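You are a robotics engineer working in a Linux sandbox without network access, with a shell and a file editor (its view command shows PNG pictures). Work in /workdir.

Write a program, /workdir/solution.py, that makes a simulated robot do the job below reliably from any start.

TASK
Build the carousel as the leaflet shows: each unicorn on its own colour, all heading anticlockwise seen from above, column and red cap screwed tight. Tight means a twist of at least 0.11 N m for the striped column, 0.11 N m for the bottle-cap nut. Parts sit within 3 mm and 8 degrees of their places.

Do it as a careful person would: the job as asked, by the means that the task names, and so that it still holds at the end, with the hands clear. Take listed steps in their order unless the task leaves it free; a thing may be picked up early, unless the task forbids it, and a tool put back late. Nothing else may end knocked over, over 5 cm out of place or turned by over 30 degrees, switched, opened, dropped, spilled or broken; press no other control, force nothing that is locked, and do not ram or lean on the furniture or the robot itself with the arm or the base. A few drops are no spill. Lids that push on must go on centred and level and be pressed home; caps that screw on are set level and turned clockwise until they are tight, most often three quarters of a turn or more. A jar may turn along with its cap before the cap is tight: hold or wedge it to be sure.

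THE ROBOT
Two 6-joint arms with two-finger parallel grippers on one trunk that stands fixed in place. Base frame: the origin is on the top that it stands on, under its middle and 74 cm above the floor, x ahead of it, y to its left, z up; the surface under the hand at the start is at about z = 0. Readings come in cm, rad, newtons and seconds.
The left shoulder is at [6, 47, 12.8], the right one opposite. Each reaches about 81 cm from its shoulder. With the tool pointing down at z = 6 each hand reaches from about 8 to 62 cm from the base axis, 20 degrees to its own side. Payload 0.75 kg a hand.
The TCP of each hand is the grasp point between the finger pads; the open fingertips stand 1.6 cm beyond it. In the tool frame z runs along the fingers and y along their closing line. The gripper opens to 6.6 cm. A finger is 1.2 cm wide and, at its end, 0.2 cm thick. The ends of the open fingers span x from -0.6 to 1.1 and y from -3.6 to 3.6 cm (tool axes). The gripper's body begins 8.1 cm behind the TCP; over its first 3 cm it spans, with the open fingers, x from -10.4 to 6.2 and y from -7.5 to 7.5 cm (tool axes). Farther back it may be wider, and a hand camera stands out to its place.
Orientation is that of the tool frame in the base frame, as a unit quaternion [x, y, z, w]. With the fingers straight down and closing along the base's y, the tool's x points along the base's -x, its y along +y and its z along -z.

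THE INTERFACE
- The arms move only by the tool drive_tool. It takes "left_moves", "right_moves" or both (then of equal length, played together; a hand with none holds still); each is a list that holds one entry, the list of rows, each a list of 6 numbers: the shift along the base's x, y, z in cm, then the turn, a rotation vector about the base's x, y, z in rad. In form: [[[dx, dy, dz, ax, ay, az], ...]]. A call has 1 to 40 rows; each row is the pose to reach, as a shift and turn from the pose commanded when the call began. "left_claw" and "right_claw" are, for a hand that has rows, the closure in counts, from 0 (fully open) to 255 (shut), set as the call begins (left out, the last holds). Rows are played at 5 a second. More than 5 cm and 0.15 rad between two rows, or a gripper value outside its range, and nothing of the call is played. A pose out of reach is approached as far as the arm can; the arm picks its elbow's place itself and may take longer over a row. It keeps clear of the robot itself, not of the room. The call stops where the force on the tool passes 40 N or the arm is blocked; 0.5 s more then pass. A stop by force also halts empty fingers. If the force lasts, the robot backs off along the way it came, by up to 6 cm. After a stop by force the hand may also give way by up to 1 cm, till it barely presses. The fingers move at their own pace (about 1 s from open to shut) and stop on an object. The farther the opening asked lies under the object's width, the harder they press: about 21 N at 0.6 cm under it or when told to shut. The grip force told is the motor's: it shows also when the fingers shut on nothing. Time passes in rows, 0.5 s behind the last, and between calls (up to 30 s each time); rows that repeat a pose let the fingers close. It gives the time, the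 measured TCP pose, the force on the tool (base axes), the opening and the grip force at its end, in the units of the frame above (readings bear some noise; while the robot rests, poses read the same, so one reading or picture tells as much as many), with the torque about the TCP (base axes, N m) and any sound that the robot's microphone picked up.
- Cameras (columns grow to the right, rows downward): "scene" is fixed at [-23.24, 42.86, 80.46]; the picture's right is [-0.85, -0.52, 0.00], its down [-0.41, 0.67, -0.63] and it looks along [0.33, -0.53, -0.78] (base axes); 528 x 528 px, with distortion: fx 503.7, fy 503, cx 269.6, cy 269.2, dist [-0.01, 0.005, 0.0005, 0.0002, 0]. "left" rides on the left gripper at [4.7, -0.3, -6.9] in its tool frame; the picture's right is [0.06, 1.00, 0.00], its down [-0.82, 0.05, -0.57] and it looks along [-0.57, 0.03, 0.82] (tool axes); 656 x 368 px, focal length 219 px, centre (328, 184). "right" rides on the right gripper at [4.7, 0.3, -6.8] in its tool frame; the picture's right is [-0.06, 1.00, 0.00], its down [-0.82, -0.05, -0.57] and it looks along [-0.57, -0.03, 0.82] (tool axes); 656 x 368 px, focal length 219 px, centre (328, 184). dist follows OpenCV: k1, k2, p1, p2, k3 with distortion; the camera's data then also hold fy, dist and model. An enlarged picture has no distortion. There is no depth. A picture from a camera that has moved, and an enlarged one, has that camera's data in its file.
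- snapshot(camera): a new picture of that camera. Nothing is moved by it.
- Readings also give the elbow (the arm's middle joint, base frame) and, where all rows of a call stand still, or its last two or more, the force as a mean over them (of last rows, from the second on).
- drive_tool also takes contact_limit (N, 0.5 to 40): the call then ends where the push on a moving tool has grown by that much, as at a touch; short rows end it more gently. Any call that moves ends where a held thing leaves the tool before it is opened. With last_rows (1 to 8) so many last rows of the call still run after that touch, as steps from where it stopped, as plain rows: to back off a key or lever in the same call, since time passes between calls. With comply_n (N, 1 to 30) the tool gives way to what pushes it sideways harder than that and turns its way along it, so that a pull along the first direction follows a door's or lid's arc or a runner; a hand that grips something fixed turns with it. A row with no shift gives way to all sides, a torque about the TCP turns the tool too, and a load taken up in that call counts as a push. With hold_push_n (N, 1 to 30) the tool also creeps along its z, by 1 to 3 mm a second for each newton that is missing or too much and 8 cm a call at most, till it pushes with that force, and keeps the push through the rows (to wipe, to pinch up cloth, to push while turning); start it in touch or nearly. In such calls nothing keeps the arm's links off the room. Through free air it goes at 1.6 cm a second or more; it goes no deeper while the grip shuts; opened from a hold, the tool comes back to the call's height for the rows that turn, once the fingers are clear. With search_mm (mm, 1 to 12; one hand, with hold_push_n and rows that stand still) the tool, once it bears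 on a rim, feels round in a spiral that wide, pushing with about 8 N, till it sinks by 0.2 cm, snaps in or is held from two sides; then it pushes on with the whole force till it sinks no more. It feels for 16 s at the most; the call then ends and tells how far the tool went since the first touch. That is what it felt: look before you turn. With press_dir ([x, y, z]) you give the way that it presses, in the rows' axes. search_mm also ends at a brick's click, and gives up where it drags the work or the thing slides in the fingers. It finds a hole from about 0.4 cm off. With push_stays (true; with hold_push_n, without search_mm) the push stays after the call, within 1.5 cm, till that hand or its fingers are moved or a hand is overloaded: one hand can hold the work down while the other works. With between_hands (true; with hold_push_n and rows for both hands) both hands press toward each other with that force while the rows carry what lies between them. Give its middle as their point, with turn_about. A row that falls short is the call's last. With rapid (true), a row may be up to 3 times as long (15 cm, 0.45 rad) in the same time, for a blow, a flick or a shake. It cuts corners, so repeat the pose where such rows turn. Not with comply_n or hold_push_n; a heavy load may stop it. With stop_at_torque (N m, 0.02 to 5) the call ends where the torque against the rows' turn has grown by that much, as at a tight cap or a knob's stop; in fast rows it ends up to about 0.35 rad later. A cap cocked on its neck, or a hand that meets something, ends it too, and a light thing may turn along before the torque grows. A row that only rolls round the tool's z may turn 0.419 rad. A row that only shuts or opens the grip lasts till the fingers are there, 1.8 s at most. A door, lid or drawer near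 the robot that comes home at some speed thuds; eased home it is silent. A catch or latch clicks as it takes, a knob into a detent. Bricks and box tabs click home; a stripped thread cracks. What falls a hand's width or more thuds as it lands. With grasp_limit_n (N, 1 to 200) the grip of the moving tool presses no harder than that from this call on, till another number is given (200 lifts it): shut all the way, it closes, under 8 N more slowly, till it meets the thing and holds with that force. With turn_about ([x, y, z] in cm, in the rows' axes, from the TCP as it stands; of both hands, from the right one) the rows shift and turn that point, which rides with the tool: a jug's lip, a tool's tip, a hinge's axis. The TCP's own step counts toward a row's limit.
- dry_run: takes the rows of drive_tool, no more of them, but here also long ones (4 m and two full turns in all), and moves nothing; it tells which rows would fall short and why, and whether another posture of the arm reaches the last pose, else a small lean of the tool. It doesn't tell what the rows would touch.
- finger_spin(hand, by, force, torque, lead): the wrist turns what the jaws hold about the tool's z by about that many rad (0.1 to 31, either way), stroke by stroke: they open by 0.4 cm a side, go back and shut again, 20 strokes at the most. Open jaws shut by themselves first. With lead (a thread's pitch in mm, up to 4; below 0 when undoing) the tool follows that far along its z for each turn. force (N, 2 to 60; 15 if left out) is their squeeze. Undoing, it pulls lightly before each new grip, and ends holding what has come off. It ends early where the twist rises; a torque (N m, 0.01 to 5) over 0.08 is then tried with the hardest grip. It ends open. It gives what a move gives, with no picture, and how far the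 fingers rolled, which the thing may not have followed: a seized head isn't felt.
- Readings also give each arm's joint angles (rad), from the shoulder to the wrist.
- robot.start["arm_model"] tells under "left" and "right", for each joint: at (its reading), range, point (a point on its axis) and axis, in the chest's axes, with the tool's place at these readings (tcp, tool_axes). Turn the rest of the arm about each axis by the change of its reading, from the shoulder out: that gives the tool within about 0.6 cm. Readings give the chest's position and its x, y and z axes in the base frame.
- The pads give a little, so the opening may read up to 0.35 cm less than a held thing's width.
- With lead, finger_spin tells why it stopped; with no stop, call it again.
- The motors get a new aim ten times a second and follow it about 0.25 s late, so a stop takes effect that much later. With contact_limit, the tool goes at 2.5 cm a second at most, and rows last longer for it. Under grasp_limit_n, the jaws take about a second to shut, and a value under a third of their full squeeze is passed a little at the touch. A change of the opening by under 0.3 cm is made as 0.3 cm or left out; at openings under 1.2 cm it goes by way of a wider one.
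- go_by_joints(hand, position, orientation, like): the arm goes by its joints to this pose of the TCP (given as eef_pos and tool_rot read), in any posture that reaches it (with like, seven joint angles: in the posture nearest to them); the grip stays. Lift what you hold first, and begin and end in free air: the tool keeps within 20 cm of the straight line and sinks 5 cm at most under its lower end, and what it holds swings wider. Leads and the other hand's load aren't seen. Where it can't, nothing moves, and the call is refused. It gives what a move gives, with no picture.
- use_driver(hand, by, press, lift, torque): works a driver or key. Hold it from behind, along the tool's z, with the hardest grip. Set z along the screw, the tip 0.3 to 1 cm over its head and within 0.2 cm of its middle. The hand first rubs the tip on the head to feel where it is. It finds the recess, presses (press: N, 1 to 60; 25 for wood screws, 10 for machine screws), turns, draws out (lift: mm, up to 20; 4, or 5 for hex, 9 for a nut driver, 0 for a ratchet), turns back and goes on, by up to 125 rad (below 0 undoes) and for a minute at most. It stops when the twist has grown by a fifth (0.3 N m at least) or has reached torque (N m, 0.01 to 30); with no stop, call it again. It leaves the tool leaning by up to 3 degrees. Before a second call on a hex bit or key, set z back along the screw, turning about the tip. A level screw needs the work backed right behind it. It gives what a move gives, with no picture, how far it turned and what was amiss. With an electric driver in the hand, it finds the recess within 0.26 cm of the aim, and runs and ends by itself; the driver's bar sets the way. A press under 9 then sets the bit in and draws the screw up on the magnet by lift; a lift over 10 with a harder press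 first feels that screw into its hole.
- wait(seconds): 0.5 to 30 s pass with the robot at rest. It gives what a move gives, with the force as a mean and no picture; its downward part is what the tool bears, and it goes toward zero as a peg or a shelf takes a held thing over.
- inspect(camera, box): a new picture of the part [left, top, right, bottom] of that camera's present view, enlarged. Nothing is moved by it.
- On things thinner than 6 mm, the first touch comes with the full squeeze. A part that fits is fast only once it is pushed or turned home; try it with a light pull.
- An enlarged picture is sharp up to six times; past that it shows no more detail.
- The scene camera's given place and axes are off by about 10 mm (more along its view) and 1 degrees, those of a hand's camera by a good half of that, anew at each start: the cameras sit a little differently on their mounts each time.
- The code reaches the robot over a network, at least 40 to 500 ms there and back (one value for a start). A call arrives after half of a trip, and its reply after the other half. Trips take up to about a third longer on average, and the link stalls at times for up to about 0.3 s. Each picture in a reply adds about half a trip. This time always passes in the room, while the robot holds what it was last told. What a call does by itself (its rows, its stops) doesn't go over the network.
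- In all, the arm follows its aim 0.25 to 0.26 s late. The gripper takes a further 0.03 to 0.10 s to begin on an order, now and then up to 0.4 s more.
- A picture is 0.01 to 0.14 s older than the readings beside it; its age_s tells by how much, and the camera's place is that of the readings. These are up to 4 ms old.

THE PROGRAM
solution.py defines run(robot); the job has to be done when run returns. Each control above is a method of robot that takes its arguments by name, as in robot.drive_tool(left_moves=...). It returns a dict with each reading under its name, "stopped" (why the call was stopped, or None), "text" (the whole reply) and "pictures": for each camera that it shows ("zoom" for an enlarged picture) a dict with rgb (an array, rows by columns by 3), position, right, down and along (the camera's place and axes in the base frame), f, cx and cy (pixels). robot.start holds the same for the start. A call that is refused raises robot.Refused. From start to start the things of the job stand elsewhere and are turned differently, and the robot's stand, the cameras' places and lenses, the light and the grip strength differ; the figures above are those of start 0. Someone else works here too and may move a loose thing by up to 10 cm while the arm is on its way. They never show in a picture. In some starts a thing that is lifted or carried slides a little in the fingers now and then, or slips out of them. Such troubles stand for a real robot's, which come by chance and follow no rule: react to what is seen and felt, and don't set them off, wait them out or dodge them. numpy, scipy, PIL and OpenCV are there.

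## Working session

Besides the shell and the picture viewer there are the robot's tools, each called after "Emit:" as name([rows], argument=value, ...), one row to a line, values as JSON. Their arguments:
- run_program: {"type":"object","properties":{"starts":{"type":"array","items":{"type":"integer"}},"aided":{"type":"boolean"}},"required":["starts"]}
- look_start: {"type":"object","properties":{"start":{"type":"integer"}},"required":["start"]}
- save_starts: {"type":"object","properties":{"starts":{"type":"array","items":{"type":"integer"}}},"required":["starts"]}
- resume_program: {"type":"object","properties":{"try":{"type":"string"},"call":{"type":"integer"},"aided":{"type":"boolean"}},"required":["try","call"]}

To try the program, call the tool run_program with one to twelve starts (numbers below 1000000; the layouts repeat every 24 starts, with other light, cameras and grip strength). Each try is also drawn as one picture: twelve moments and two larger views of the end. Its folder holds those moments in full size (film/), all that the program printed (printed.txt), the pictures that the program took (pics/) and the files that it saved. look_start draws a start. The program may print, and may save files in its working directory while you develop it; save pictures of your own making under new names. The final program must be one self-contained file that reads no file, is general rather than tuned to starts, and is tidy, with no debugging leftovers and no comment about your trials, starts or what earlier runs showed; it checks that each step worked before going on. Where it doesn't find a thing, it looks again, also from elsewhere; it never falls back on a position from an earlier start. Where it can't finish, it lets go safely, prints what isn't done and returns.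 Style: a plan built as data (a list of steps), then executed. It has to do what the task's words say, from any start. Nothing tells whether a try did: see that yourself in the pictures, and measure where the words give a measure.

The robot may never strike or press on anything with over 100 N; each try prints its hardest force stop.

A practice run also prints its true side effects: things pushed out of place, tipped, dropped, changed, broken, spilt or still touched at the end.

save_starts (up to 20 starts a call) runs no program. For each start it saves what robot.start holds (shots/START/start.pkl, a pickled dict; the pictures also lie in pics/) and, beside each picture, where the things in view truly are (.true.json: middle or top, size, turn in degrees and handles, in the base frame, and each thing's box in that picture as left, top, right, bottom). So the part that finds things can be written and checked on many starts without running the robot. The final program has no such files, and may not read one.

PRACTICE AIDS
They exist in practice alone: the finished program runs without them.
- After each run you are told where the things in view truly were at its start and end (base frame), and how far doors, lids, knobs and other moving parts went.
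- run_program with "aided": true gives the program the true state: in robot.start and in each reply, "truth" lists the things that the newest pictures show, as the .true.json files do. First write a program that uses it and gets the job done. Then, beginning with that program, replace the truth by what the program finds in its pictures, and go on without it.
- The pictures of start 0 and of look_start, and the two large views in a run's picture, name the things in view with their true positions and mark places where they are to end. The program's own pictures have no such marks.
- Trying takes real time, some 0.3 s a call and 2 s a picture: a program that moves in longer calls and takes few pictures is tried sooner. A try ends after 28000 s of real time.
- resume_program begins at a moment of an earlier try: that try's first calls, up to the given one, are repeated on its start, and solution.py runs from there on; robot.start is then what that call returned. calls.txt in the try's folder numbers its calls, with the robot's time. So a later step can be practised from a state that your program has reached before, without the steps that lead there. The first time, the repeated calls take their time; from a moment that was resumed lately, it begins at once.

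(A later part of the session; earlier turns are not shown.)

Emit:
run_program(starts=[48,49,50,51,52,53,54,55,56,57,58,59])

```text
start 48: the program ran to its end; ended at 1010 s after 469 calls; force stops 0; side effects: none; picture: runs/053_start48/film.png
truly, at the start (base frame, cm): carousel base middle [17.3, -3.3, 3.8], turned 42.0 degrees; wooden spacer middle [-1.3, 25.5, 1.2], turned 87.0 degrees; carousel deck middle [4.5, -29.4, 1.6], turned 94.0 degrees; pink carousel unicorn middle [8.5, 24.2, 4.2], turned -95.0 degrees; yellow carousel unicorn middle [2.5, 24.7, 4.2], turned -95.0 degrees; green carousel unicorn middle [14.5, 23.7, 4.2], turned -95.0 degrees; blue carousel unicorn middle [7.8, 15.2, 4.2], turned -95.0 degrees; purple carousel unicorn middle [13.7, 14.8, 4.2], turned -95.0 degrees; striped canopy middle [21.7, -31.0, 3.0], turned -88.0 degrees; striped column middle [21.8, 14.1, 6.8], turned 85.0 degrees; bottle-cap nut middle [21.6, 26.8, 1.3], turned 143.0 degrees; carousel leaflet middle [46.6, -3.6, 13.3], turned -101.0 degrees; rider board middle [12.7, 19.4, 1.1], turned -95.0 degrees; canopy board middle [12.0, -25.9, 0.3], turned -91.0 degrees
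truly, at the end (base frame, cm): carousel base middle [17.3, -3.4, 3.8], turned 41.0 degrees; carousel deck middle [17.4, -3.5, 5.4], turned 21.0 degrees; pink carousel unicorn middle [19.3, -8.5, 8.3], turned 21.0 degrees; yellow carousel unicorn middle [23.0, -3.2, 8.3], turned 93.0 degrees; green carousel unicorn middle [18.8, 1.7, 8.3], turned 165.0 degrees; blue carousel unicorn middle [12.7, -0.4, 8.3], turned -123.0 degrees; purple carousel unicorn middle [13.0, -7.0, 8.3], turned -51.0 degrees; striped canopy middle [17.2, -3.5, 15.6], turned -21.0 degrees; striped column middle [17.3, -3.4, 12.7], turned 69.0 degrees; bottle-cap nut middle [17.3, -3.4, 18.7], turned -116.0 degrees; canopy board middle [12.0, -25.9, 0.3], turned -91.0 degrees; rider board middle [12.6, 19.6, 1.1], turned -95.0 degrees; carousel leaflet middle [46.6, -3.6, 13.3], turned -101.0 degrees
1010 c469 s15 The carousel is built.
1010 c469 s15 wall 4227

start 49: the program ran to its end; ended at 1087 s after 536 calls; force stops 0; side effects: none; picture: runs/053_start49/film.png
truly, at the start (base frame, cm): carousel base middle [16.7, 3.3, 3.8], turned -73.0 degrees; wooden spacer middle [-2.0, 27.8, 1.3], turned -107.0 degrees; carousel deck middle [2.0, -22.7, 1.6], turned -170.0 degrees; pink carousel unicorn middle [7.2, 28.4, 4.2], turned -92.0 degrees; yellow carousel unicorn middle [1.2, 28.6, 4.2], turned -92.0 degrees; green carousel unicorn middle [13.2, 28.3, 4.2], turned -92.0 degrees; blue carousel unicorn middle [6.9, 19.4, 4.2], turned -92.0 degrees; purple carousel unicorn middle [12.9, 19.3, 4.2], turned -92.0 degrees; striped canopy middle [22.5, -19.4, 3.0], turned 90.0 degrees; striped column middle [21.0, 19.0, 6.8], turned 88.0 degrees; bottle-cap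 nut middle [19.6, 38.1, 0.7], turned 113.0 degrees; coin chute middle [33.0, -64.5, 4.6], turned 180.0 degrees; rider board middle [11.6, 23.8, 1.1], turned -92.0 degrees; carousel leaflet middle [44.9, 3.5, 13.3], turned -81.0 degrees; canopy board middle [13.7, -19.4, 0.3], turned -90.0 degrees; sorter base middle [31.5, -86.0, 5.1], turned -90.0 degrees
truly, at the end (base frame, cm): carousel base middle [16.6, 3.4, 3.8], turned -73.0 degrees; carousel deck middle [16.6, 3.4, 5.4], turned 108.0 degrees; pink carousel unicorn middle [22.0, 5.1, 8.3], turned 108.0 degrees; blue carousel unicorn middle [13.4, -1.0, 8.3], turned -36.0 degrees; purple carousel unicorn middle [19.9, -1.2, 8.3], turned 36.0 degrees; striped canopy middle [16.5, 3.4, 15.6], turned 124.0 degrees; striped column middle [16.6, 3.4, 12.7], turned 88.0 degrees; bottle-cap nut middle [16.6, 3.4, 18.7], turned 32.0 degrees; rider board middle [11.5, 24.2, 1.1], turned -91.0 degrees; canopy board middle [13.7, -19.4, 0.3], turned -90.0 degrees; carousel leaflet middle [44.9, 3.5, 13.3], turned -81.0 degrees
1087 c536 s15 The carousel is built.
1087 c536 s15 wall 4345

start 50: the program ran to its end; ended at 1145 s after 520 calls; force stops 0; side effects: none; picture: runs/053_start50/film.png
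truly, at the start (base frame, cm): carousel base middle [19.3, 0.0, 3.8], turned -85.0 degrees; wooden spacer middle [-1.8, 22.2, 1.1], turned -110.0 degrees; carousel deck middle [3.9, -25.3, 1.6], turned -70.0 degrees; pink carousel unicorn middle [8.5, 25.7, 4.2], turned -90.0 degrees; yellow carousel unicorn middle [2.5, 25.7, 4.2], turned -90.0 degrees; green carousel unicorn middle [14.5, 25.6, 4.2], turned -90.0 degrees; blue carousel unicorn middle [8.5, 16.7, 4.2], turned -90.0 degrees; purple carousel unicorn middle [14.5, 16.6, 4.2], turned -90.0 degrees; striped canopy middle [22.8, -35.3, 2.9], turned 1.0 degrees; striped column middle [22.6, 16.6, 6.8], turned 90.0 degrees; bottle-cap nut middle [8.3, 33.7, 0.7], turned 132.0 degrees; carousel leaflet middle [43.2, 4.4, 13.3], turned -96.0 degrees; rider board middle [13.1, 21.2, 1.1], turned -90.0 degrees; canopy board middle [12.7, -25.3, 0.3], turned -90.0 degrees
truly, at the end (base frame, cm): carousel base middle [18.6, -1.0, 3.8], turned -86.0 degrees; carousel deck middle [18.6, -1.1, 5.4], turned -132.0 degrees; pink carousel unicorn middle [14.6, 2.4, 8.3], turned -132.0 degrees; yellow carousel unicorn middle [13.6, -4.0, 8.3], turned -60.0 degrees; green carousel unicorn middle [19.8, -6.3, 8.3], turned 12.0 degrees; blue carousel unicorn middle [24.0, -1.6, 8.3], turned 84.0 degrees; purple carousel unicorn middle [20.8, 3.8, 8.3], turned 156.0 degrees; striped canopy middle [18.6, -1.0, 15.6], turned 26.0 degrees; striped column middle [18.6, -1.0, 12.7], turned 88.0 degrees; bottle-cap nut middle [18.6, -1.0, 18.7], turned 57.0 degrees; canopy board middle [12.7, -25.3, 0.3], turned -90.0 degrees; rider board middle [13.0, 21.6, 1.1], turned -91.0 degrees; carousel leaflet middle [43.2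, 4.4, 13.3], turned -96.0 degrees
1145 c520 s15 The carousel is built.
1145 c520 s15 wall 4660

start 51: the program ran to its end; ended at 1011 s after 475 calls; force stops 0; side effects: none; picture: runs/053_start51/film.png
truly, at the start (base frame, cm): carousel base middle [15.6, -1.5, 3.8], turned 178.0 degrees; wooden spacer middle [2.9, 18.3, 1.3], turned -169.0 degrees; carousel deck middle [5.3, -20.1, 1.6], turned 93.0 degrees; pink carousel unicorn middle [7.9, 24.0, 4.2], turned -90.0 degrees; yellow carousel unicorn middle [1.9, 24.0, 4.2], turned -90.0 degrees; green carousel unicorn middle [13.9, 24.0, 4.2], turned -90.0 degrees; blue carousel unicorn middle [7.9, 15.0, 4.2], turned -90.0 degrees; purple carousel unicorn middle [13.9, 15.0, 4.2], turned -90.0 degrees; striped canopy middle [22.0, -18.9, 3.0], turned 92.0 degrees; striped column middle [22.0, 15.0, 6.8], turned 90.0 degrees; bottle-cap nut middle [23.6, 33.0, 0.7], turned -133.0 degrees; carousel leaflet middle [46.7, -2.4, 13.3], turned -102.0 degrees; rider board middle [12.5, 19.5, 1.1], turned -90.0 degrees; canopy board middle [13.7, -23.9, 0.3], turned -86.0 degrees
truly, at the end (base frame, cm): carousel base middle [15.6, -1.2, 3.8], turned 177.0 degrees; carousel deck middle [15.7, -1.2, 5.4], turned -31.0 degrees; yellow carousel unicorn middle [19.5, -5.6, 8.3], turned 41.0 degrees; green carousel unicorn middle [20.6, 0.9, 8.3], turned 113.0 degrees; blue carousel unicorn middle [15.1, 4.4, 8.3], turned -175.0 degrees; striped canopy middle [15.6, -1.1, 15.6], turned 53.0 degrees; striped column middle [15.6, -1.2, 12.7], turned 89.0 degrees; bottle-cap nut middle [15.6, -1.2, 18.7], turned -65.0 degrees; canopy board middle [13.7, -23.9, 0.3], turned -86.0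 degrees; rider board middle [12.6, 19.5, 1.1], turned -90.0 degrees; carousel leaflet middle [46.7, -2.4, 13.3], turned -102.0 degrees
1011 c475 s15 The carousel is built.
1011 c475 s15 wall 4204

start 52: the program ran to its end; ended at 1338 s after 549 calls; force stops 0; side effects: none; picture: runs/053_start52/film.png
truly, at the start (base frame, cm): carousel base middle [20.1, -2.1, 3.8], turned -14.0 degrees; wooden spacer middle [-1.2, 17.8, 1.3], turned 104.0 degrees; carousel deck middle [5.7, -22.0, 1.6], turned 7.0 degrees; pink carousel unicorn middle [7.4, 24.4, 4.2], turned -94.0 degrees; yellow carousel unicorn middle [1.4, 24.8, 4.2], turned -94.0 degrees; green carousel unicorn middle [13.4, 24.0, 4.2], turned -94.0 degrees; blue carousel unicorn middle [6.9, 15.4, 4.2], turned -94.0 degrees; purple carousel unicorn middle [12.8, 15.0, 4.2], turned -94.0 degrees; striped canopy middle [23.5, -25.8, 3.0], turned 90.0 degrees; striped column middle [20.9, 14.5, 6.8], turned 86.0 degrees; bottle-cap nut middle [10.6, 32.6, 0.7], turned 14.0 degrees; carousel leaflet middle [44.1, -7.5, 13.3], turned -87.0 degrees; rider board middle [11.7, 19.6, 1.1], turned -94.0 degrees; canopy board middle [14.7, -25.8, 0.3], turned -90.0 degrees
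truly, at the end (base frame, cm): carousel base middle [20.1, -2.1, 3.8], turned -15.0 degrees; carousel deck middle [20.0, -2.2, 5.4], turned -129.0 degrees; pink carousel unicorn middle [15.5, 1.6, 8.3], turned -129.0 degrees; yellow carousel unicorn middle [15.1, -5.3, 8.3], turned -57.0 degrees; green carousel unicorn middle [21.4, -7.6, 8.3], turned 15.0 degrees; blue carousel unicorn middle [25.6, -2.2, 8.3], turned 87.0 degrees; purple carousel unicorn middle [22.1, 3.1, 8.3], turned 159.0 degrees; striped canopy middle [20.1, -2.0, 15.6], turned 77.0 degrees; striped column middle [20.1, -2.1, 12.7], turned 73.0 degrees; bottle-cap nut middle [20.1, -2.1, 18.7], turned 177.0 degrees; canopy board middle [14.7, -25.8, 0.3], turned -90.0 degrees; rider board middle [11.6, 20.0, 1.1], turned -93.0 degrees; carousel leaflet middle [44.1, -7.5, 13.3], turned -87.0 degrees
941 c379 s10 Trouble: no hand can get at the blue unicorn.
1117 c454 s12 Trouble: the cap is not where it was.
1338 c549 s15 The carousel is built.
1338 c549 s15 wall 5562

start 53: the program ran to its end; ended at 259 s after 142 calls; force stops 0; side effects: none; picture: runs/053_start53/film.png
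truly, at the start (base frame, cm): carousel base middle [20.3, -2.3, 3.8], turned -42.0 degrees; wooden spacer middle [17.1, 22.8, 1.3], turned -81.0 degrees; carousel deck middle [4.9, -23.8, 1.6], turned 95.0 degrees; pink carousel unicorn middle [7.9, 24.0, 4.2], turned -90.0 degrees; yellow carousel unicorn middle [1.9, 24.0, 4.2], turned -90.0 degrees; green carousel unicorn middle [13.9, 24.0, 4.2], turned -90.0 degrees; blue carousel unicorn middle [7.9, 15.0, 4.2], turned -90.0 degrees; purple carousel unicorn middle [13.9, 15.0, 4.2], turned -90.0 degrees; striped canopy middle [22.2, -27.0, 3.0], turned 89.0 degrees; striped column middle [22.0, 15.0, 6.8], turned 90.0 degrees; bottle-cap nut middle [19.3, 27.7, 1.3], turned 122.0 degrees; carousel leaflet middle [45.5, -6.5, 13.3], turned -96.0 degrees; rider board middle [12.5, 19.5, 1.1], turned -90.0 degrees; canopy board middle [13.4, -26.9, 0.3], turned -91.0 degrees
truly, at the end (base frame, cm): carousel base middle [20.3, -2.3, 3.8], turned -42.0 degrees; wooden spacer middle [17.1, 22.8, 1.3], turned -81.0 degrees; carousel deck middle [4.9, -23.8, 1.6], turned 95.0 degrees; pink carousel unicorn middle [7.9, 24.0, 4.2], turned -90.0 degrees; yellow carousel unicorn middle [1.9, 24.0, 4.2], turned -90.0 degrees; green carousel unicorn middle [13.9, 24.0, 4.2], turned -90.0 degrees; blue carousel unicorn middle [7.9, 15.0, 4.2], turned -90.0 degrees; purple carousel unicorn middle [13.9, 15.0, 4.2], turned -90.0 degrees; striped canopy middle [22.2, -27.0, 3.0], turned 89.0 degrees; striped column middle [22.0, 15.0, 6.8], turned 90.0 degrees; bottle-cap nut middle [19.3, 27.7, 1.3], turned 122.0 degrees; canopy board middle [13.4, -26.9, 0.3], turned -91.0 degrees; rider board middle [12.5, 19.5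, 1.1], turned -90.0 degrees; carousel leaflet middle [45.5, -6.5, 13.3], turned -96.0 degrees
56 c28 s0 Trouble: the left camera does not make out the base.
106 c56 s0 Trouble: the left camera does not make out the base.
156 c84 s0 Trouble: the left camera does not make out the base.
207 c112 s0 Trouble: the left camera does not make out the base.
257 c140 s0 Trouble: the left camera does not make out the base.
259 c142 s1 Not done: finding the base; finding the parts; spacer on the stud; deck on the spacer; column on the stud; column screwed tight; first unicorn on its colour; second unicorn on its colour; third unicorn on its colour; fourth unicorn on its colour; fifth unicorn on its colour; canopy on the column; cap on the stud; cap screwed tight; hands clear
259 c142 s1 wall 600

start 54: the program ran to its end; ended at 1049 s after 473 calls; force stops 0; side effects: none; picture: runs/053_start54/film.png
truly, at the start (base frame, cm): carousel base middle [19.0, -2.5, 3.8], turned 27.0 degrees; wooden spacer middle [19.0, 20.7, 1.3], turned 77.0 degrees; carousel deck middle [3.1, -27.2, 1.6], turned -63.0 degrees; pink carousel unicorn middle [8.0, 25.4, 4.2], turned -91.0 degrees; yellow carousel unicorn middle [2.0, 25.5, 4.2], turned -91.0 degrees; green carousel unicorn middle [14.0, 25.4, 4.2], turned -91.0 degrees; blue carousel unicorn middle [7.9, 16.4, 4.2], turned -91.0 degrees; purple carousel unicorn middle [13.9, 16.4, 4.2], turned -91.0 degrees; striped canopy middle [20.5, -24.9, 3.0], turned 97.0 degrees; striped column middle [22.0, 16.3, 6.8], turned 89.0 degrees; bottle-cap nut middle [16.6, 33.9, 0.7], turned 158.0 degrees; carousel leaflet middle [43.9, -3.3, 13.3], turned -94.0 degrees; rider board middle [12.6, 20.9, 1.1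], turned -91.0 degrees; canopy board middle [11.8, -26.0, 0.3], turned -83.0 degrees
truly, at the end (base frame, cm): carousel base middle [19.0, -2.5, 3.8], turned 27.0 degrees; carousel deck middle [18.9, -2.5, 5.4], turned -163.0 degrees; pink carousel unicorn middle [17.3, 2.9, 8.3], turned -163.0 degrees; yellow carousel unicorn middle [13.4, -2.3, 8.3], turned -91.0 degrees; green carousel unicorn middle [17.1, -8.0, 8.3], turned -19.0 degrees; blue carousel unicorn middle [23.5, -5.9, 8.3], turned 53.0 degrees; purple carousel unicorn middle [23.5, 0.7, 8.3], turned 124.0 degrees; striped canopy middle [19.0, -2.5, 15.6], turned 107.0 degrees; striped column middle [19.0, -2.5, 12.7], turned 88.0 degrees; bottle-cap nut middle [19.0, -2.5, 18.7], turned -177.0 degrees; canopy board middle [11.8, -26.0, 0.3], turned -83.0 degrees; rider board middle [12.4, 21.5, 1.1], turned -91.0 degrees; carousel leaflet middle [43.9, -3.3, 13.3], turned -94.0 degrees
1049 c473 s15 The carousel is built.
1049 c473 s15 wall 4310

start 55: the program ran to its end; ended at 1275 s after 526 calls; force stops 0; side effects: none; picture: runs/053_start55/film.png
truly, at the start (base frame, cm): carousel base middle [17.4, 0.5, 3.8], turned -73.0 degrees; wooden spacer middle [-0.6, 30.2, 1.2], turned -173.0 degrees; carousel deck middle [2.6, -29.7, 1.5], turned 34.0 degrees; pink carousel unicorn middle [9.4, 28.1, 4.2], turned -88.0 degrees; yellow carousel unicorn middle [3.4, 27.9, 4.2], turned -88.0 degrees; green carousel unicorn middle [15.4, 28.4, 4.2], turned -88.0 degrees; blue carousel unicorn middle [9.7, 19.1, 4.2], turned -88.0 degrees; purple carousel unicorn middle [15.7, 19.4, 4.2], turned -88.0 degrees; striped canopy middle [22.3, -20.5, 3.0], turned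 90.0 degrees; striped column middle [23.8, 19.7, 6.8], turned 92.0 degrees; bottle-cap nut middle [22.1, 38.7, 0.7], turned 76.0 degrees; coin chute middle [33.0, -64.5, 4.6], turned 180.0 degrees; rider board middle [14.1, 23.8, 1.1], turned -88.0 degrees; carousel leaflet middle [45.3, 3.4, 13.3], turned -78.0 degrees; canopy board middle [13.5, -20.5, 0.3], turned -90.0 degrees; sorter base middle [31.5, -86.0, 5.1], turned -90.0 degrees
truly, at the end (base frame, cm): carousel base middle [17.3, 0.4, 3.8], turned -73.0 degrees; carousel deck middle [17.4, 0.4, 5.4], turned 7.0 degrees; pink carousel unicorn middle [17.9, -4.9, 8.3], turned 7.0 degrees; yellow carousel unicorn middle [22.5, -0.6, 8.3], turned 79.0 degrees; green carousel unicorn middle [20.0, 5.3, 8.3], turned 151.0 degrees; purple carousel unicorn middle [12.2, -1.9, 8.3], turned -64.0 degrees; striped canopy middle [17.3, 0.4, 15.6], turned 145.0 degrees; striped column middle [17.3, 0.4, 12.7], turned 84.0 degrees; bottle-cap nut middle [17.3, 0.4, 18.7], turned -145.0 degrees; rider board middle [14.1, 24.4, 1.1], turned -87.0 degrees; canopy board middle [13.5, -20.5, 0.3], turned -90.0 degrees; carousel leaflet middle [45.3, 3.4, 13.3], turned -78.0 degrees
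1275 c526 s15 The carousel is built.
1275 c526 s15 wall 5278

start 56: the program ran to its end; ended at 1140 s after 509 calls; force stops 0; side effects: none; picture: runs/053_start56/film.png
truly, at the start (base frame, cm): carousel base middle [17.2, -5.9, 3.8], turned -168.0 degrees; wooden spacer middle [0.3, 12.9, 1.3], turned 92.0 degrees; carousel deck middle [0.9, -29.8, 1.6], turned 51.0 degrees; pink carousel unicorn middle [9.3, 23.7, 4.2], turned -89.0 degrees; yellow carousel unicorn middle [3.3, 23.6, 4.2], turned -89.0 degrees; green carousel unicorn middle [15.3, 23.8, 4.2], turned -89.0 degrees; blue carousel unicorn middle [9.4, 14.7, 4.2], turned -89.0 degrees; purple carousel unicorn middle [15.4, 14.8, 4.2], turned -89.0 degrees; striped canopy middle [25.4, -35.1, 2.8], turned -23.0 degrees; striped column middle [23.5, 14.9, 6.8], turned 91.0 degrees; bottle-cap nut middle [23.6, 28.2, 1.3], turned 48.0 degrees; carousel leaflet middle [43.1, 2.2, 13.3], turned -87.0 degrees; canopy board middle [13.5, -25.5, 0.3], turned -90.0 degrees; rider board middle [14.0, 19.3, 1.1], turned -89.0 degrees
truly, at the end (base frame, cm): carousel base middle [17.2, -5.8, 3.8], turned -167.0 degrees; carousel deck middle [17.2, -5.7, 5.4], turned 108.0 degrees; pink carousel unicorn middle [22.5, -4.1, 8.3], turned 108.0 degrees; yellow carousel unicorn middle [17.2, -0.4, 8.3], turned 180.0 degrees; blue carousel unicorn middle [14.0, -10.1, 8.3], turned -36.0 degrees; purple carousel unicorn middle [20.6, -10.5, 8.3], turned 36.0 degrees; striped canopy middle [17.2, -5.9, 15.6], turned 67.0 degrees; striped column middle [17.2, -5.8, 12.7], turned 65.0 degrees; bottle-cap nut middle [17.2, -5.8, 18.7], turned 47.0 degrees; canopy board middle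 [13.5, -25.5, 0.3], turned -90.0 degrees; rider board middle [13.8, 19.6, 1.1], turned -89.0 degrees; carousel leaflet middle [43.1, 2.2, 13.3], turned -87.0 degrees
811 c351 s9 Trouble: the carousel is not where it was.
1140 c509 s15 The carousel is built.
1140 c509 s15 wall 4600

start 57: the program ran to its end; ended at 1081 s after 505 calls; force stops 0; side effects: none; picture: runs/053_start57/film.png
truly, at the start (base frame, cm): carousel base middle [19.6, -3.3, 3.8], turned 141.0 degrees; wooden spacer middle [0.8, 18.1, 1.3], turned 0.0 degrees; carousel deck middle [1.9, -27.8, 1.6], turned -17.0 degrees; pink carousel unicorn middle [9.5, 23.5, 4.2], turned -91.0 degrees; yellow carousel unicorn middle [3.5, 23.6, 4.2], turned -91.0 degrees; green carousel unicorn middle [15.5, 23.4, 4.2], turned -91.0 degrees; blue carousel unicorn middle [9.3, 14.5, 4.2], turned -91.0 degrees; purple carousel unicorn middle [15.3, 14.4, 4.2], turned -91.0 degrees; striped canopy middle [21.5, -29.4, 3.0], turned 83.0 degrees; striped column middle [23.4, 14.2, 6.8], turned 89.0 degrees; bottle-cap nut middle [16.4, 29.4, 0.7], turned 91.0 degrees; carousel leaflet middle [46.5, 2.8, 13.3], turned -103.0 degrees; rider board middle [14.0, 18.9, 1.1], turned -91.0 degrees; canopy board middle [12.7, -28.4, 0.3], turned -97.0 degrees
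truly, at the end (base frame, cm): carousel base middle [19.5, -3.3, 3.8], turned 141.0 degrees; carousel deck middle [19.5, -3.4, 5.4], turned -140.0 degrees; pink carousel unicorn middle [15.9, 1.0, 8.3], turned -140.0 degrees; yellow carousel unicorn middle [14.4, -5.4, 8.3], turned -70.0 degrees; green carousel unicorn middle [20.0, -8.9, 8.3], turned 4.0 degrees; blue carousel unicorn middle [25.3, -4.5, 8.3], turned 77.0 degrees; purple carousel unicorn middle [22.4, 1.2, 8.3], turned 148.0 degrees; striped canopy middle [19.5, -3.4, 15.6], turned 134.0 degrees; striped column middle [19.5, -3.3, 12.7], turned 86.0 degrees; bottle-cap nut middle [19.5, -3.3, 18.7], turned -11.0 degrees; canopy board middle [12.8, -28.4, 0.3], turned -97.0 degrees; rider board middle [14.2, 19.5, 1.1], turned -92.0 degrees; carousel leaflet middle [46.5, 2.8, 13.3], turned -103.0 degrees
1081 c505 s15 The carousel is built.
1081 c505 s15 wall 4757

start 58: the program ran to its end; ended at 1098 s after 559 calls; force stops 0; side effects: none; picture: runs/053_start58/film.png
truly, at the start (base frame, cm): carousel base middle [21.3, -2.6, 3.8], turned -180.0 degrees; wooden spacer middle [20.7, 15.2, 1.1], turned -144.0 degrees; carousel deck middle [2.7, -30.0, 1.5], turned -84.0 degrees; pink carousel unicorn middle [7.9, 29.0, 4.2], turned -90.0 degrees; yellow carousel unicorn middle [1.9, 29.0, 4.2], turned -90.0 degrees; green carousel unicorn middle [13.9, 29.0, 4.2], turned -90.0 degrees; blue carousel unicorn middle [7.9, 20.0, 4.2], turned -90.0 degrees; purple carousel unicorn middle [13.9, 20.0, 4.2], turned -90.0 degrees; striped canopy middle [22.3, -20.5, 3.0], turned 90.0 degrees; striped column middle [22.0, 20.0, 6.8], turned 90.0 degrees; bottle-cap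 nut middle [19.6, 37.0, 0.7], turned 4.0 degrees; carousel leaflet middle [43.6, 12.8, 13.3], turned -89.0 degrees; canopy board middle [13.5, -20.5, 0.3], turned -90.0 degrees; rider board middle [12.5, 24.5, 1.1], turned -90.0 degrees
truly, at the end (base frame, cm): carousel base middle [21.3, -3.1, 3.8], turned 176.0 degrees; carousel deck middle [21.3, -3.2, 5.4], turned 163.0 degrees; pink carousel unicorn middle [23.0, 2.2, 8.3], turned 163.0 degrees; yellow carousel unicorn middle [16.8, 0.0, 8.3], turned -127.0 degrees; green carousel unicorn middle [16.6, -6.6, 8.3], turned -53.0 degrees; blue carousel unicorn middle [23.1, -8.3, 8.3], turned 19.0 degrees; purple carousel unicorn middle [27.0, -2.9, 8.3], turned 91.0 degrees; striped canopy middle [21.3, -3.2, 15.6], turned 86.0 degrees; striped column middle [21.3, -3.1, 12.7], turned 71.0 degrees; bottle-cap nut middle [21.3, -3.1, 18.7], turned -72.0 degrees; rider board middle [12.4, 24.9, 1.1], turned -90.0 degrees; canopy board middle [13.5, -20.5, 0.3], turned -90.0 degrees; carousel leaflet middle [43.6, 12.8, 13.3], turned -89.0 degrees
647 c299 s8 Trouble: the pink unicorn is not where it was.
1098 c559 s15 The carousel is built.
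1098 c559 s15 wall 4686

start 59: the program ran to its end; ended at 1013 s after 488 calls; force stops 0; side effects: none; picture: runs/053_start59/film.png
truly, at the start (base frame, cm): carousel base middle [18.6, -2.9, 3.8], turned -25.0 degrees; wooden spacer middle [3.7, 16.3, 1.3], turned 130.0 degrees; carousel deck middle [3.0, -24.3, 1.6], turned -92.0 degrees; pink carousel unicorn middle [7.9, 24.0, 4.2], turned -90.0 degrees; yellow carousel unicorn middle [1.9, 24.0, 4.2], turned -90.0 degrees; green carousel unicorn middle [13.9, 24.0, 4.2], turned -90.0 degrees; blue carousel unicorn middle [7.9, 15.0, 4.2], turned -90.0 degrees; purple carousel unicorn middle [13.9, 15.0, 4.2], turned -90.0 degrees; striped canopy middle [22.5, -28.5, 3.0], turned 85.0 degrees; striped column middle [22.0, 15.0, 6.8], turned 90.0 degrees; bottle-cap nut middle [14.9, 31.8, 0.7], turned -66.0 degrees; carousel leaflet middle [44.7, 8.3, 13.3], turned -81.0 degrees; rider board middle [12.5, 19.5, 1.1], turned -90.0 degrees; canopy board middle [13.8, -27.7, 0.3], turned -95.0 degrees
truly, at the end (base frame, cm): carousel base middle [18.5, -2.8, 3.8], turned -25.0 degrees; carousel deck middle [18.6, -2.8, 5.4], turned 47.0 degrees; pink carousel unicorn middle [22.6, -6.7, 8.3], turned 47.0 degrees; yellow carousel unicorn middle [23.2, -0.3, 8.3], turned 119.0 degrees; green carousel unicorn middle [17.2, 2.6, 8.3], turned -169.0 degrees; blue carousel unicorn middle [13.0, -2.2, 8.3], turned -98.0 degrees; purple carousel unicorn middle [16.4, -8.0, 8.3], turned -25.0 degrees; striped canopy middle [18.5, -2.8, 15.6], turned 81.0 degrees; striped column middle [18.5, -2.8, 12.7], turned 90.0 degrees; bottle-cap nut middle [18.5, -2.8, 18.7], turned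 82.0 degrees; canopy board middle [13.8, -27.7, 0.3], turned -95.0 degrees; rider board middle [12.3, 20.3, 1.1], turned -90.0 degrees; carousel leaflet middle [44.7, 8.3, 13.3], turned -81.0 degrees
649 c308 s9 Trouble: the carousel is not where it was.
1013 c488 s15 The carousel is built.
1013 c488 s15 wall 4205
```

```bash
cd /workdir/runs; head -60 053_start53/log.txt | cut -c1-260
```

```text
0 c0 == finding the base
13 c9 find_mount 1.00 [5.59, 0.48, -6.61] 
18 c12 find_base 3x[#0 sh 0.36 sup 29 d [-0.47, 0.19, 0.04] [-1.6, 1.7, 0.0]]
21 c14 find_base 6x[#1 sh 0.31 sup 22 d [0.48, -0.56, -0.95] [-0.4, 1.8, 0.0]]
24 c16 find_base 3x[#2 sh 0.46 sup 39 d [0.19, -0.46, -0.43] [-1.5, 2.1, -0.0]]
28 c18 find_base 3x[#3 sh 0.43 sup 42 d [-0.35, 0.24, 1.4] [-1.4, 0.9, -0.0]]
32 c20 find_base 3x[#4 sh 0.39 sup 31 d [-0.07, -0.08, 1.75] [-1.7, 1.6, 0.0]]
37 c22 find_base 3x[#5 sh 0.12 sup 4 d [0.42, 0.52, -0.46] [-0.4, 0.0, 0.0]]
48 c25 find_base 3x[#6 sh 0.41 sup 40 d [0.17, -0.08, 1.56] [-1.3, 1.5, -0.0]]
53 c27 find_base 3x[#7 sh 0.40 sup 33 d [-0.33, 0.28, 0.03] [-1.9, 1.9, -0.0]]
56 c28 PRINT Trouble: the left camera does not make out the base.
56 c28 == recover
63 c37 find_mount 1.00 [5.59, 0.48, -6.61] 
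69 c40 find_base 3x[#8 sh 0.35 sup 28 d [-0.45, 0.21, 0.03] [-1.6, 1.8, 0.0]]
71 c42 find_base 6x[#9 sh 0.31 sup 22 d [0.5, -0.74, -1.13] [-1.7, 1.9, 0.0]]
75 c44 find_base 3x[#10 sh 0.47 sup 39 d [0.28, -0.38, -1.92] [-1.3, 1.9, -0.0]]
79 c46 find_base 3x[#11 sh 0.40 sup 39 d [-0.31, 0.23, -0.14] [-1.1, 0.7, 0.0]]
82 c48 find_base 3x[#12 sh 0.41 sup 31 d [-0.05, -0.06, 0.24] [-1.7, 1.6, 0.0]]
88 c50 find_base 3x[#13 sh 0.12 sup 4 d [0.53, 0.38, -0.37] [-0.2, 0.0, -0.0]]
98 c53 find_base 3x[#14 sh 0.37 sup 37 d [0.17, -0.02, 1.58] [-1.3, 1.8, -0.0]]
103 c55 find_base 3x[#15 sh 0.40 sup 33 d [-0.26, 0.23, 1.56] [-2.0, 1.8, -0.0]]
106 c56 PRINT Trouble: the left camera does not make out the base.
106 c56 == recover
113 c65 find_mount 1.00 [5.59, 0.49, -6.62] 
119 c68 find_base 3x[#16 sh 0.37 sup 29 d [-0.46, 0.16, 1.55] [-1.8, 1.8, 0.0]]
121 c70 find_base 6x[#17 sh 0.32 sup 22 d [0.57, -0.99, 0.22] [-1.9, 2.1, 0.0]]
125 c72 find_base 3x[#18 sh 0.46 sup 39 d [0.26, -0.46, 1.1] [-1.5, 1.9, -0.0]]
129 c74 find_base 3x[#19 sh 0.38 sup 37 d [-0.36, 0.19, 1.41] [-1.3, 0.7, 0.0]]
132 c76 find_base 6x[#20 sh 0.40 sup 30 d [-0.06, -0.1, 0.29] [-1.8, 1.6, 0.0]]
137 c78 find_base 3x[#21 sh 0.12 sup 4 d [0.06, 0.87, 0.54] [-0.0, 0.3, 0.0]]
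148 c81 find_base 3x[#22 sh 0.38 sup 38 d [0.17, -0.01, 1.57] [-1.1, 1.8, -0.0]]
153 c83 find_base 3x[#23 sh 0.37 sup 31 d [-0.26, 0.21, 1.56] [-2.1, 1.9, 0.0]]
156 c84 PRINT Trouble: the left camera does not make out the base.
156 c84 == recover
163 c93 find_mount 1.00 [5.58, 0.55, -6.6] 
169 c96 find_base 3x[#24 sh 0.37 sup 30 d [-0.53, 0.21, 1.5] [-1.7, 1.9, 0.0]]
171 c98 find_base 6x[#25 sh 0.31 sup 22 d [0.43, -0.8, -1.16] [-1.4, 1.9, 0.0]]
175 c100 find_base 3x[#26 sh 0.49 sup 42 d [0.2, -0.49, -1.93] [-1.4, 2.1, -0.0]]
179 c102 find_base 3x[#27 sh 0.39 sup 38 d [-0.47, 0.23, 1.36] [-1.4, 1.3, -0.0]]
183 c104 find_base 3x[#28 sh 0.40 sup 30 d [-0.12, -0.05, 0.27] [-1.6, 1.7, 0.0]]
188 c106 find_base 
198 c109 find_base 3x[#30 sh 0.38 sup 38 d [0.21, -0.09, 1.57] [-1.3, 1.6, -0.0]]
204 c111 find_base 3x[#31 sh 0.39 sup 33 d [-0.35, 0.23, 1.52] [-1.9, 2.0, -0.0]]
207 c112 PRINT Trouble: the left camera does not make out the base.
207 c112 == recover
214 c121 find_mount 1.00 [5.58, 0.5, -6.62] 
219 c124 find_base 3x[#32 sh 0.38 sup 30 d [-0.43, 0.18, 1.53] [-1.7, 1.7, 0.0]]
222 c126 find_base 3x[#33 sh 0.31 sup 21 d [0.43, -0.49, -0.79] [0.2, 2.2, 0.0]]
226 c128 find_base 3x[#34 sh 0.47 sup 40 d [0.27, -0.5, 1.1] [-1.5, 1.9, -0.0]]
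230 c130 find_base 3x[#35 sh 0.40 sup 39 d [-0.36, 0.22, -0.11] [-1.3, 1.1, 0.0]]
233 c132 find_base 3x[#36 sh 0.41 sup 32 d [-0.09, -0.11, 1.78] [-1.8, 1.7, 0.0]]
238 c134 find_base 
249 c137 find_base 3x[#38 sh 0.38 sup 38 d [0.23, -0.03, 0.1] [-1.2, 1.8, 0.0]]
254 c139 find_base 3x[#39 sh 0.38 sup 31 d [-0.32, 0.2, 0.07] [-1.9, 1.8, -0.0]]
257 c140 PRINT Trouble: the left camera does not make out the base.
259 c142 PRINT Not done: finding the base; finding the parts; spacer on the stud; deck on the spacer; column on the stud; column screwed tight; first unicorn on its colour; second unicorn on its colour; third unicorn on its colour; fourth unicorn on its colour
259 c142 PRINT wall 600
```

```bash
cd /workdir/s; cat e_cell.py
```

```text
# ---------------------------------------------------------------- the table and the ways about it

BOARD = .6  # the top of the boards that the parts lie on


class Cell:
    """Both arms, and what is known of the parts on the table."""

    def __init__(self, robot):
        readings = dict(robot.start)
        self.arms = [Arm(robot, readings, side) for side in ('left', 'right')]
        self.base, self.deck, self.canopy, self.column = Base(), Deck(), Canopy(), Column()
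        self.unicorns, self.cap, self.spacer = [Unicorn(colour) for colour in COLOURS], Cap(), Spacer()
        self.parts = [self.base, self.deck, self.canopy, self.column, *self.unicorns, self.cap, self.spacer]
        self.fixtures = [Trunk()]
        self.fixtures[0].T = pose()
        self.built = [self.base]

    def other(self, arm):
        return self.arms[arm is self.arms[0]]

    def known(self, *but):
        return [part for part in self.parts + self.fixtures if part.T is not None and part not in but]

    def gauge(self, arm, opening, skip=(), moving=True):
        """A function that tells how far the hand keeps from all else at a tool pose.

        For a hand that is moving, its load, the table and the other arm count as well."""
        load = arm.load if moving else None
        cloud = [moved(part.T, part.skin) for part in self.known(load, *skip)] + [self.other(arm).body()] * moving
        cloud, own = np.concatenate(cloud), np.concatenate(hand_pieces(opening) + ([moved(arm.grip, load.skin)] if load else []))
        ground = BOARD + (12.4 if self.column.T is None else 1.5) if moving else -9

        def room(T):
            near, X = moved(inv(T), cloud[norm(cloud - moved(T, [0, 0, -7])) < 20]), moved(T, own)
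            leaflet = np.maximum(30 + X[:, 2] / 3 - X[:, 0], X[:, 2] - 27.5).min()
            gaps = [4, X[:, 2].min() - ground, leaflet if leaflet > 1 else np.exp((leaflet - 1) / 6)]
            if len(near):
                gaps.append(hand_distance(near, opening).min())
                gaps += [load.distance(moved(inv(arm.grip), near)).min()] if load else []
            return min(gaps)
        return room

    def rest_pose(self, arm):
        return hand_pose((19, 28 * arm.sign, 24), -70 * arm.sign)

    def way(self, arm, goal, room):
        """Joint readings along a short way to the goal that keeps clear of everything, or None."""
        start = arm.q
        ends = [(end[:3, 3], room(end)) for end in (arm.tool_at(start), arm.tool_at(goal))]

        @cache
        def sweep(a, b):
            """The least share of the wanted gap that the hand keeps from a to b, and its path, slow where it is narrow."""
            worst, path, done, rows, gap = 1, [], 0, arm.rows(a, b), room(arm.tool_at(np.array(a)))
            while done < rows and worst > .3 and norm(np.subtract(b, a)) > .01:
                done = min(done + np.clip(gap / 2.5, .35, 1), rows)
                path.append(a + np.subtract(b, a) * done / rows)
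                there = arm.tool_at(path[-1])
                gap, wanted = room(there), min(2.5, *(.8 * had + .2 * norm(there[:3, 3] - end) for end, had in ends))
                worst = min(worst, (gap + .01) / (max(wanted, 0) + .01))
            return worst, path

        def around(q, *distances):
            """Postures above and beside this one, each after the cost of going there."""
            steps = [far * way for far in distances for way in (UP, *unit(ring(6) + .6 * UP))[:7 if far else 1]]
            return [(2 * norm(step) - step[2], tuple(p)) for step in steps
                    for p in [arm.solve(shifted(arm.tool_at(q), step), q)] if p is not None]

        best, way, first, last = .3, None, around(start, 0, 2, 4, 8, 13), around(goal, 0, 2, 4, 8, 13)
        vias = [(0, []), (15, [tuple(arm.solve(self.rest_pose(arm)))])] + [(c + 8, [v]) for c, v in around((start + goal) / 2, 10)]
        for _, stops in sorted((a + b + c, [tuple(start), p, *via, q, tuple(goal)]) for a, p in first for b, q in last for c, via in vias):
            legs = list(zip(stops, stops[1:]))
            if best < 1 and all(sweep(*leg)[0] > best for leg in legs[-1:] + legs):
                best, way = min(sweep(*leg)[0] for leg in legs), [q for leg in legs for q in sweep(*leg)[1]] or [goal]
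        return way

    def travel(self, arm, T, opening=None):
        """Takes the hand to T through free air."""
        goal = arm.solve(T)
        way = None if goal is None else self.way(arm, goal, self.gauge(arm, opening or arm.opening))
        if way is None:
            raise Trouble(f'there is no free way for the {arm.side} hand')
        arm.trim *= 0
        if arm.play(way, opening=opening) or norm(gap_to(arm.tool, T)[:3]) > 3.5:
            raise Trouble(f'the {arm.side} hand was held up on its way')

    def rest(self, arm):
        if norm(gap_to(arm.tool, self.rest_pose(arm))) > 3:
            self.travel(arm, self.rest_pose(arm))

    def free(self, arm, poses, gap=1.5):
        """Those of the tool poses that the hand can take."""
        room = self.gauge(arm, OPEN)
        return (T for T in poses if room(T) > gap and arm.solve(T) is not None)

    # ------------------------------------------------------------ seeing

    def look(self, arm, at=None):
        """A view with the other hand masked as well."""
        view, other = arm.look(at), self.other(arm)
        for piece in hand_pieces(other.opening):
            view.cover(moved(other.tool, piece))
        return view

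    def outline(self, parts, T):
        """The outline of these parts in the frame T, without what other parts hide, as a function of the eye."""
        bodies = [(part, inv(T) @ part.T) for part in self.known()]

        def outline(eye):
            edges = []
            for part, local in bodies:
                if part in parts:
                    own = merged([edge.moved(local) for edge in part.outline(moved(inv(local), eye))])
                    X = np.concatenate([edge.X for edge in own])
                    hidden = np.any([other.hides(moved(inv(L), X), moved(inv(L), eye), .04)
                                     for other, L in bodies if other is not part], axis=0)
                    for edge, gone in zip(own, np.split(hidden, np.cumsum([len(edge.X) for edge in own]))):
                        edge.shown &= ~gone
                    edges += own
            return edges
        return outline

    def put(self, part, T):
        """Notes a part's new pose. What is built moves as one."""
        if part in self.built and part.T is not None:
            move = T @ inv(part.T)
            for other in self.built:
                other.T = move @ other.T
        part.T = T

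    def search(self, views, part, low, high):
        """The best pose of a part between two corners of the table, and how well the views bear it out."""
        built = part in self.built
        others = [other for other in self.known(part, *self.built * built) if other.broad]
        best, was, level = (0, 0, None), part.T, part.level if built else BOARD - .1
        for score, guess in candidates(views, part, (*low, level), (*high, level), others):
            self.put(part, guess)
            outline = self.outline([part], guess)
            near = [view for view in views if view.sees(view.project(part.frame(0))).mean() > .4]
            if near and score > .5 * best[1]:
                starts = [guess @ yawed(turn) for turn in ((0, -12, 12, 180, 165, 195) if len(part.turns) > 1 else (0,))]
                starts += [shifted(guess, way) for way in ring(6) * max(part.size / 16, .6)]
                T = best_fit(near, outline, starts, (.7, part.slack), .7, .6).T
                fits = [Fit([view], outline, T, (.2, .02), .3) for view in near]
                share = sum(fit.support for fit in fits) / (sum(fit.sought for fit in fits) + 10)
                best = max(best, (share, score, T), key=lambda found: found[0] ** 2 * found[1])
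        self.put(part, was)
        return best

    def find_again(self, arm, part):
        """Looks for a part around where it was, from more and more sides."""
        views, middle = [], np.r_[part.place[:2], max(3, part.level * (part in self.built))]
        for turn, elevation in ((0, 62), (60, 60), (-60, 60), (180, 80)):
            views += self.views_of(arm, middle, 12 + part.size / 2, [(arm.heading(middle) + turn, elevation, 32)])
            share, _, T = self.search(views, part, middle[:2] - 12, middle[:2] + 12)
            if share > .5:
                return self.put(part, T)
        raise Trouble(f'the {part.name} is nowhere to be seen')

    def locate(self, arm):
        """Finds the carousel, which may have been pushed or turned."""
        self.find_again(arm, [part for part in self.built if part.broad][-1])

    def find_base(self, view):
        """The fit of the base in a view whose pose may be well off, or None."""
        guesses = [T for _, T in candidates([view], self.base, (8, -16, 0), (32, 16, 0), most=2)]
        fits = [Fit([view], self.base.outline, shifted(T, way), (2, (.08, .08, .001)), 1.5)
                for T in guesses for way in (0 * UP, 1.5 * UP, -1.5 * UP)]
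        return max((fit for fit in fits if fit.share > .6), key=lambda fit: fit.merit, default=None)

    def calibrate(self, _):
        """Finds the base, and each arm's flaws from how the base's look changes with the posture."""
        sightings = []
        for arm in self.arms:
            arm.anchor()
            self.rest(arm)
        for arm in self.arms:
            arm.find_mount()
            arm.set_opening(OPEN)
            for turn, elevation, distance in ((0, 60, 28), (0, 45, 38), (50, 58, 24), (0, 82, 21), (-55, 60, 24), (-130, 88, 24),
                                              (110, 80, 26), (0, 55, 26)):
                middle = 2 * UP + (self.base.place if sightings else [19, 0, 0])
                poses = [arm.aimed(middle, arm.heading(middle) + arm.sign * turn, elevation, distance + more) for more in (0, 4, 8)]
                for T in self.free(arm, poses):
                    self.travel(arm, T)
                    view = self.look(arm, self.base.frame(3) if sightings else None)
                    fit = self.find_base(view)
                    if fit:
                        sightings.append((arm, view.q, inv(arm.tool_at(view.q)) @ fit.T))
                        self.adjust(sightings)
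                        table = view.project(moved(fit.T, rings(60, (9.3, 0), (10, 0))))
                        table = view.image[view.pixels(table)][view.sees(table)]
                        arm.tint *= np.median(table / (table.mean(1, keepdims=True) + 1e-3), axis=0) ** .7
                    break
            self.rest(arm)
            if sum(seen[0] is arm for seen in sightings) < 4:
                raise Trouble(f'the {arm.side} camera does not make out the base')

    def adjust(self, sightings):
        """Sets the flaws with which all sightings show one base flat on the table. Gives how far off each one is."""
        def misses(x):
            for arm, flaws in zip(self.arms, x[:24].reshape(2, 12)):
                arm.flaws = flaws
            seen = [arm.tool_at(q) @ T for arm, q, T in sightings]
            return np.concatenate([np.r_[(T[:3, 3] - [*x[24:], 0]) / .1, T[:2, 2] / .005] for T in seen] + [x[:24] / .03])
        arm, q, T = sightings[-1]
        x = least_squares(misses, np.r_[self.arms[0].flaws, self.arms[1].flaws, moved(arm.tool_at(q), T[:3, 3])[:2]],
                          x_scale=np.repeat([.03, 1], [24, 2]), ftol=1e-3, loss='soft_l1', f_scale=1.5).x
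        self.base.T = pose([*x[24:], 0])
        return norm(misses(x)[:-24].reshape(-1, 5))

    def views_of(self, arm, middle, radius, ways):
        """Views of a level patch from these directions: yaw, elevation and distance."""
        views = []
        for yaw, elevation, distance in ways:
            poses = [arm.aimed(middle, yaw, elevation + steeper, distance + more, 20)
                     for more in (0, 4, 8) for steeper in (0, 12)]
            for T in self.free(arm, poses):
                self.travel(arm, T)
                views.append(self.look(arm, middle + ring(8) * radius))
                break
        return views

    def bare_spot(self, arm, part, avoid):
        """A pose for the part on the bare table, near where it is and far from other parts."""
        places = np.array([(x, y * arm.sign, 0) for x in range(10, 33, 2) for y in range(10, 41, 2)], float)
        radius, score = norm(part.skin[:, :2]).max(), np.zeros(len(places))
        for view in self.views_of(arm, (22, 25 * arm.sign, 3), 18, [(arm.heading(places.mean(0)) + turn, 70, 33) for turn in (0, 60)]):
            uv = view.project(places[:, None] + rings(12, (radius / 2, 0), (radius + 1.5, 0)))
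            score = np.maximum(score, (view.paint('grey')[view.pixels(uv)] * view.sees(uv)).mean(1))
        gaps = np.min([other.distance(moved(inv(other.T), places + UP)) for other in self.known(part)], axis=0) - radius
        marks = np.minimum(gaps, 5) + np.minimum(norm(places - avoid.place), 14) - norm(places - part.place) / 4
        return [pose(places[k]) for k in np.argsort(-marks) if score[k] > .9 and gaps[k] > 2]

    def survey(self, parts):
        """Finds the loose parts."""
        sides = []
        for arm in self.arms:
            sides.append([view for x, y, yaw, elevation in ((12, 22, -90, 68), (10, 25, -175, 60), (12, 26, 90, 75), (18, 24, -5, 60))
                          for view in self.views_of(arm, (x, y * arm.sign, 3), 18, [(yaw * arm.sign, elevation, 33)])])
            self.rest(arm)
        for part in parts:
            found = [(*self.search(views, part, (-8, 24 * arm.sign - 20), (40, 24 * arm.sign + 20)), arm, views)
                     for arm, views in zip(self.arms, sides)]
            share, score, part.T, arm, views = max(found, key=lambda f: f[0] ** 2 * f[1])
            if share < .4 and part.T is not None:
                views += self.views_of(arm, part.place + 2.5 * UP, 8, [(arm.heading(part.place) + turn, 55, 24) for turn in (-70, 0, 70)])
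                share, score, part.T = self.search(views, part, part.place[:2] - 10, part.place[:2] + 10)
            if share < .2:
                raise Trouble(f'the {part.name} is nowhere to be seen')
```

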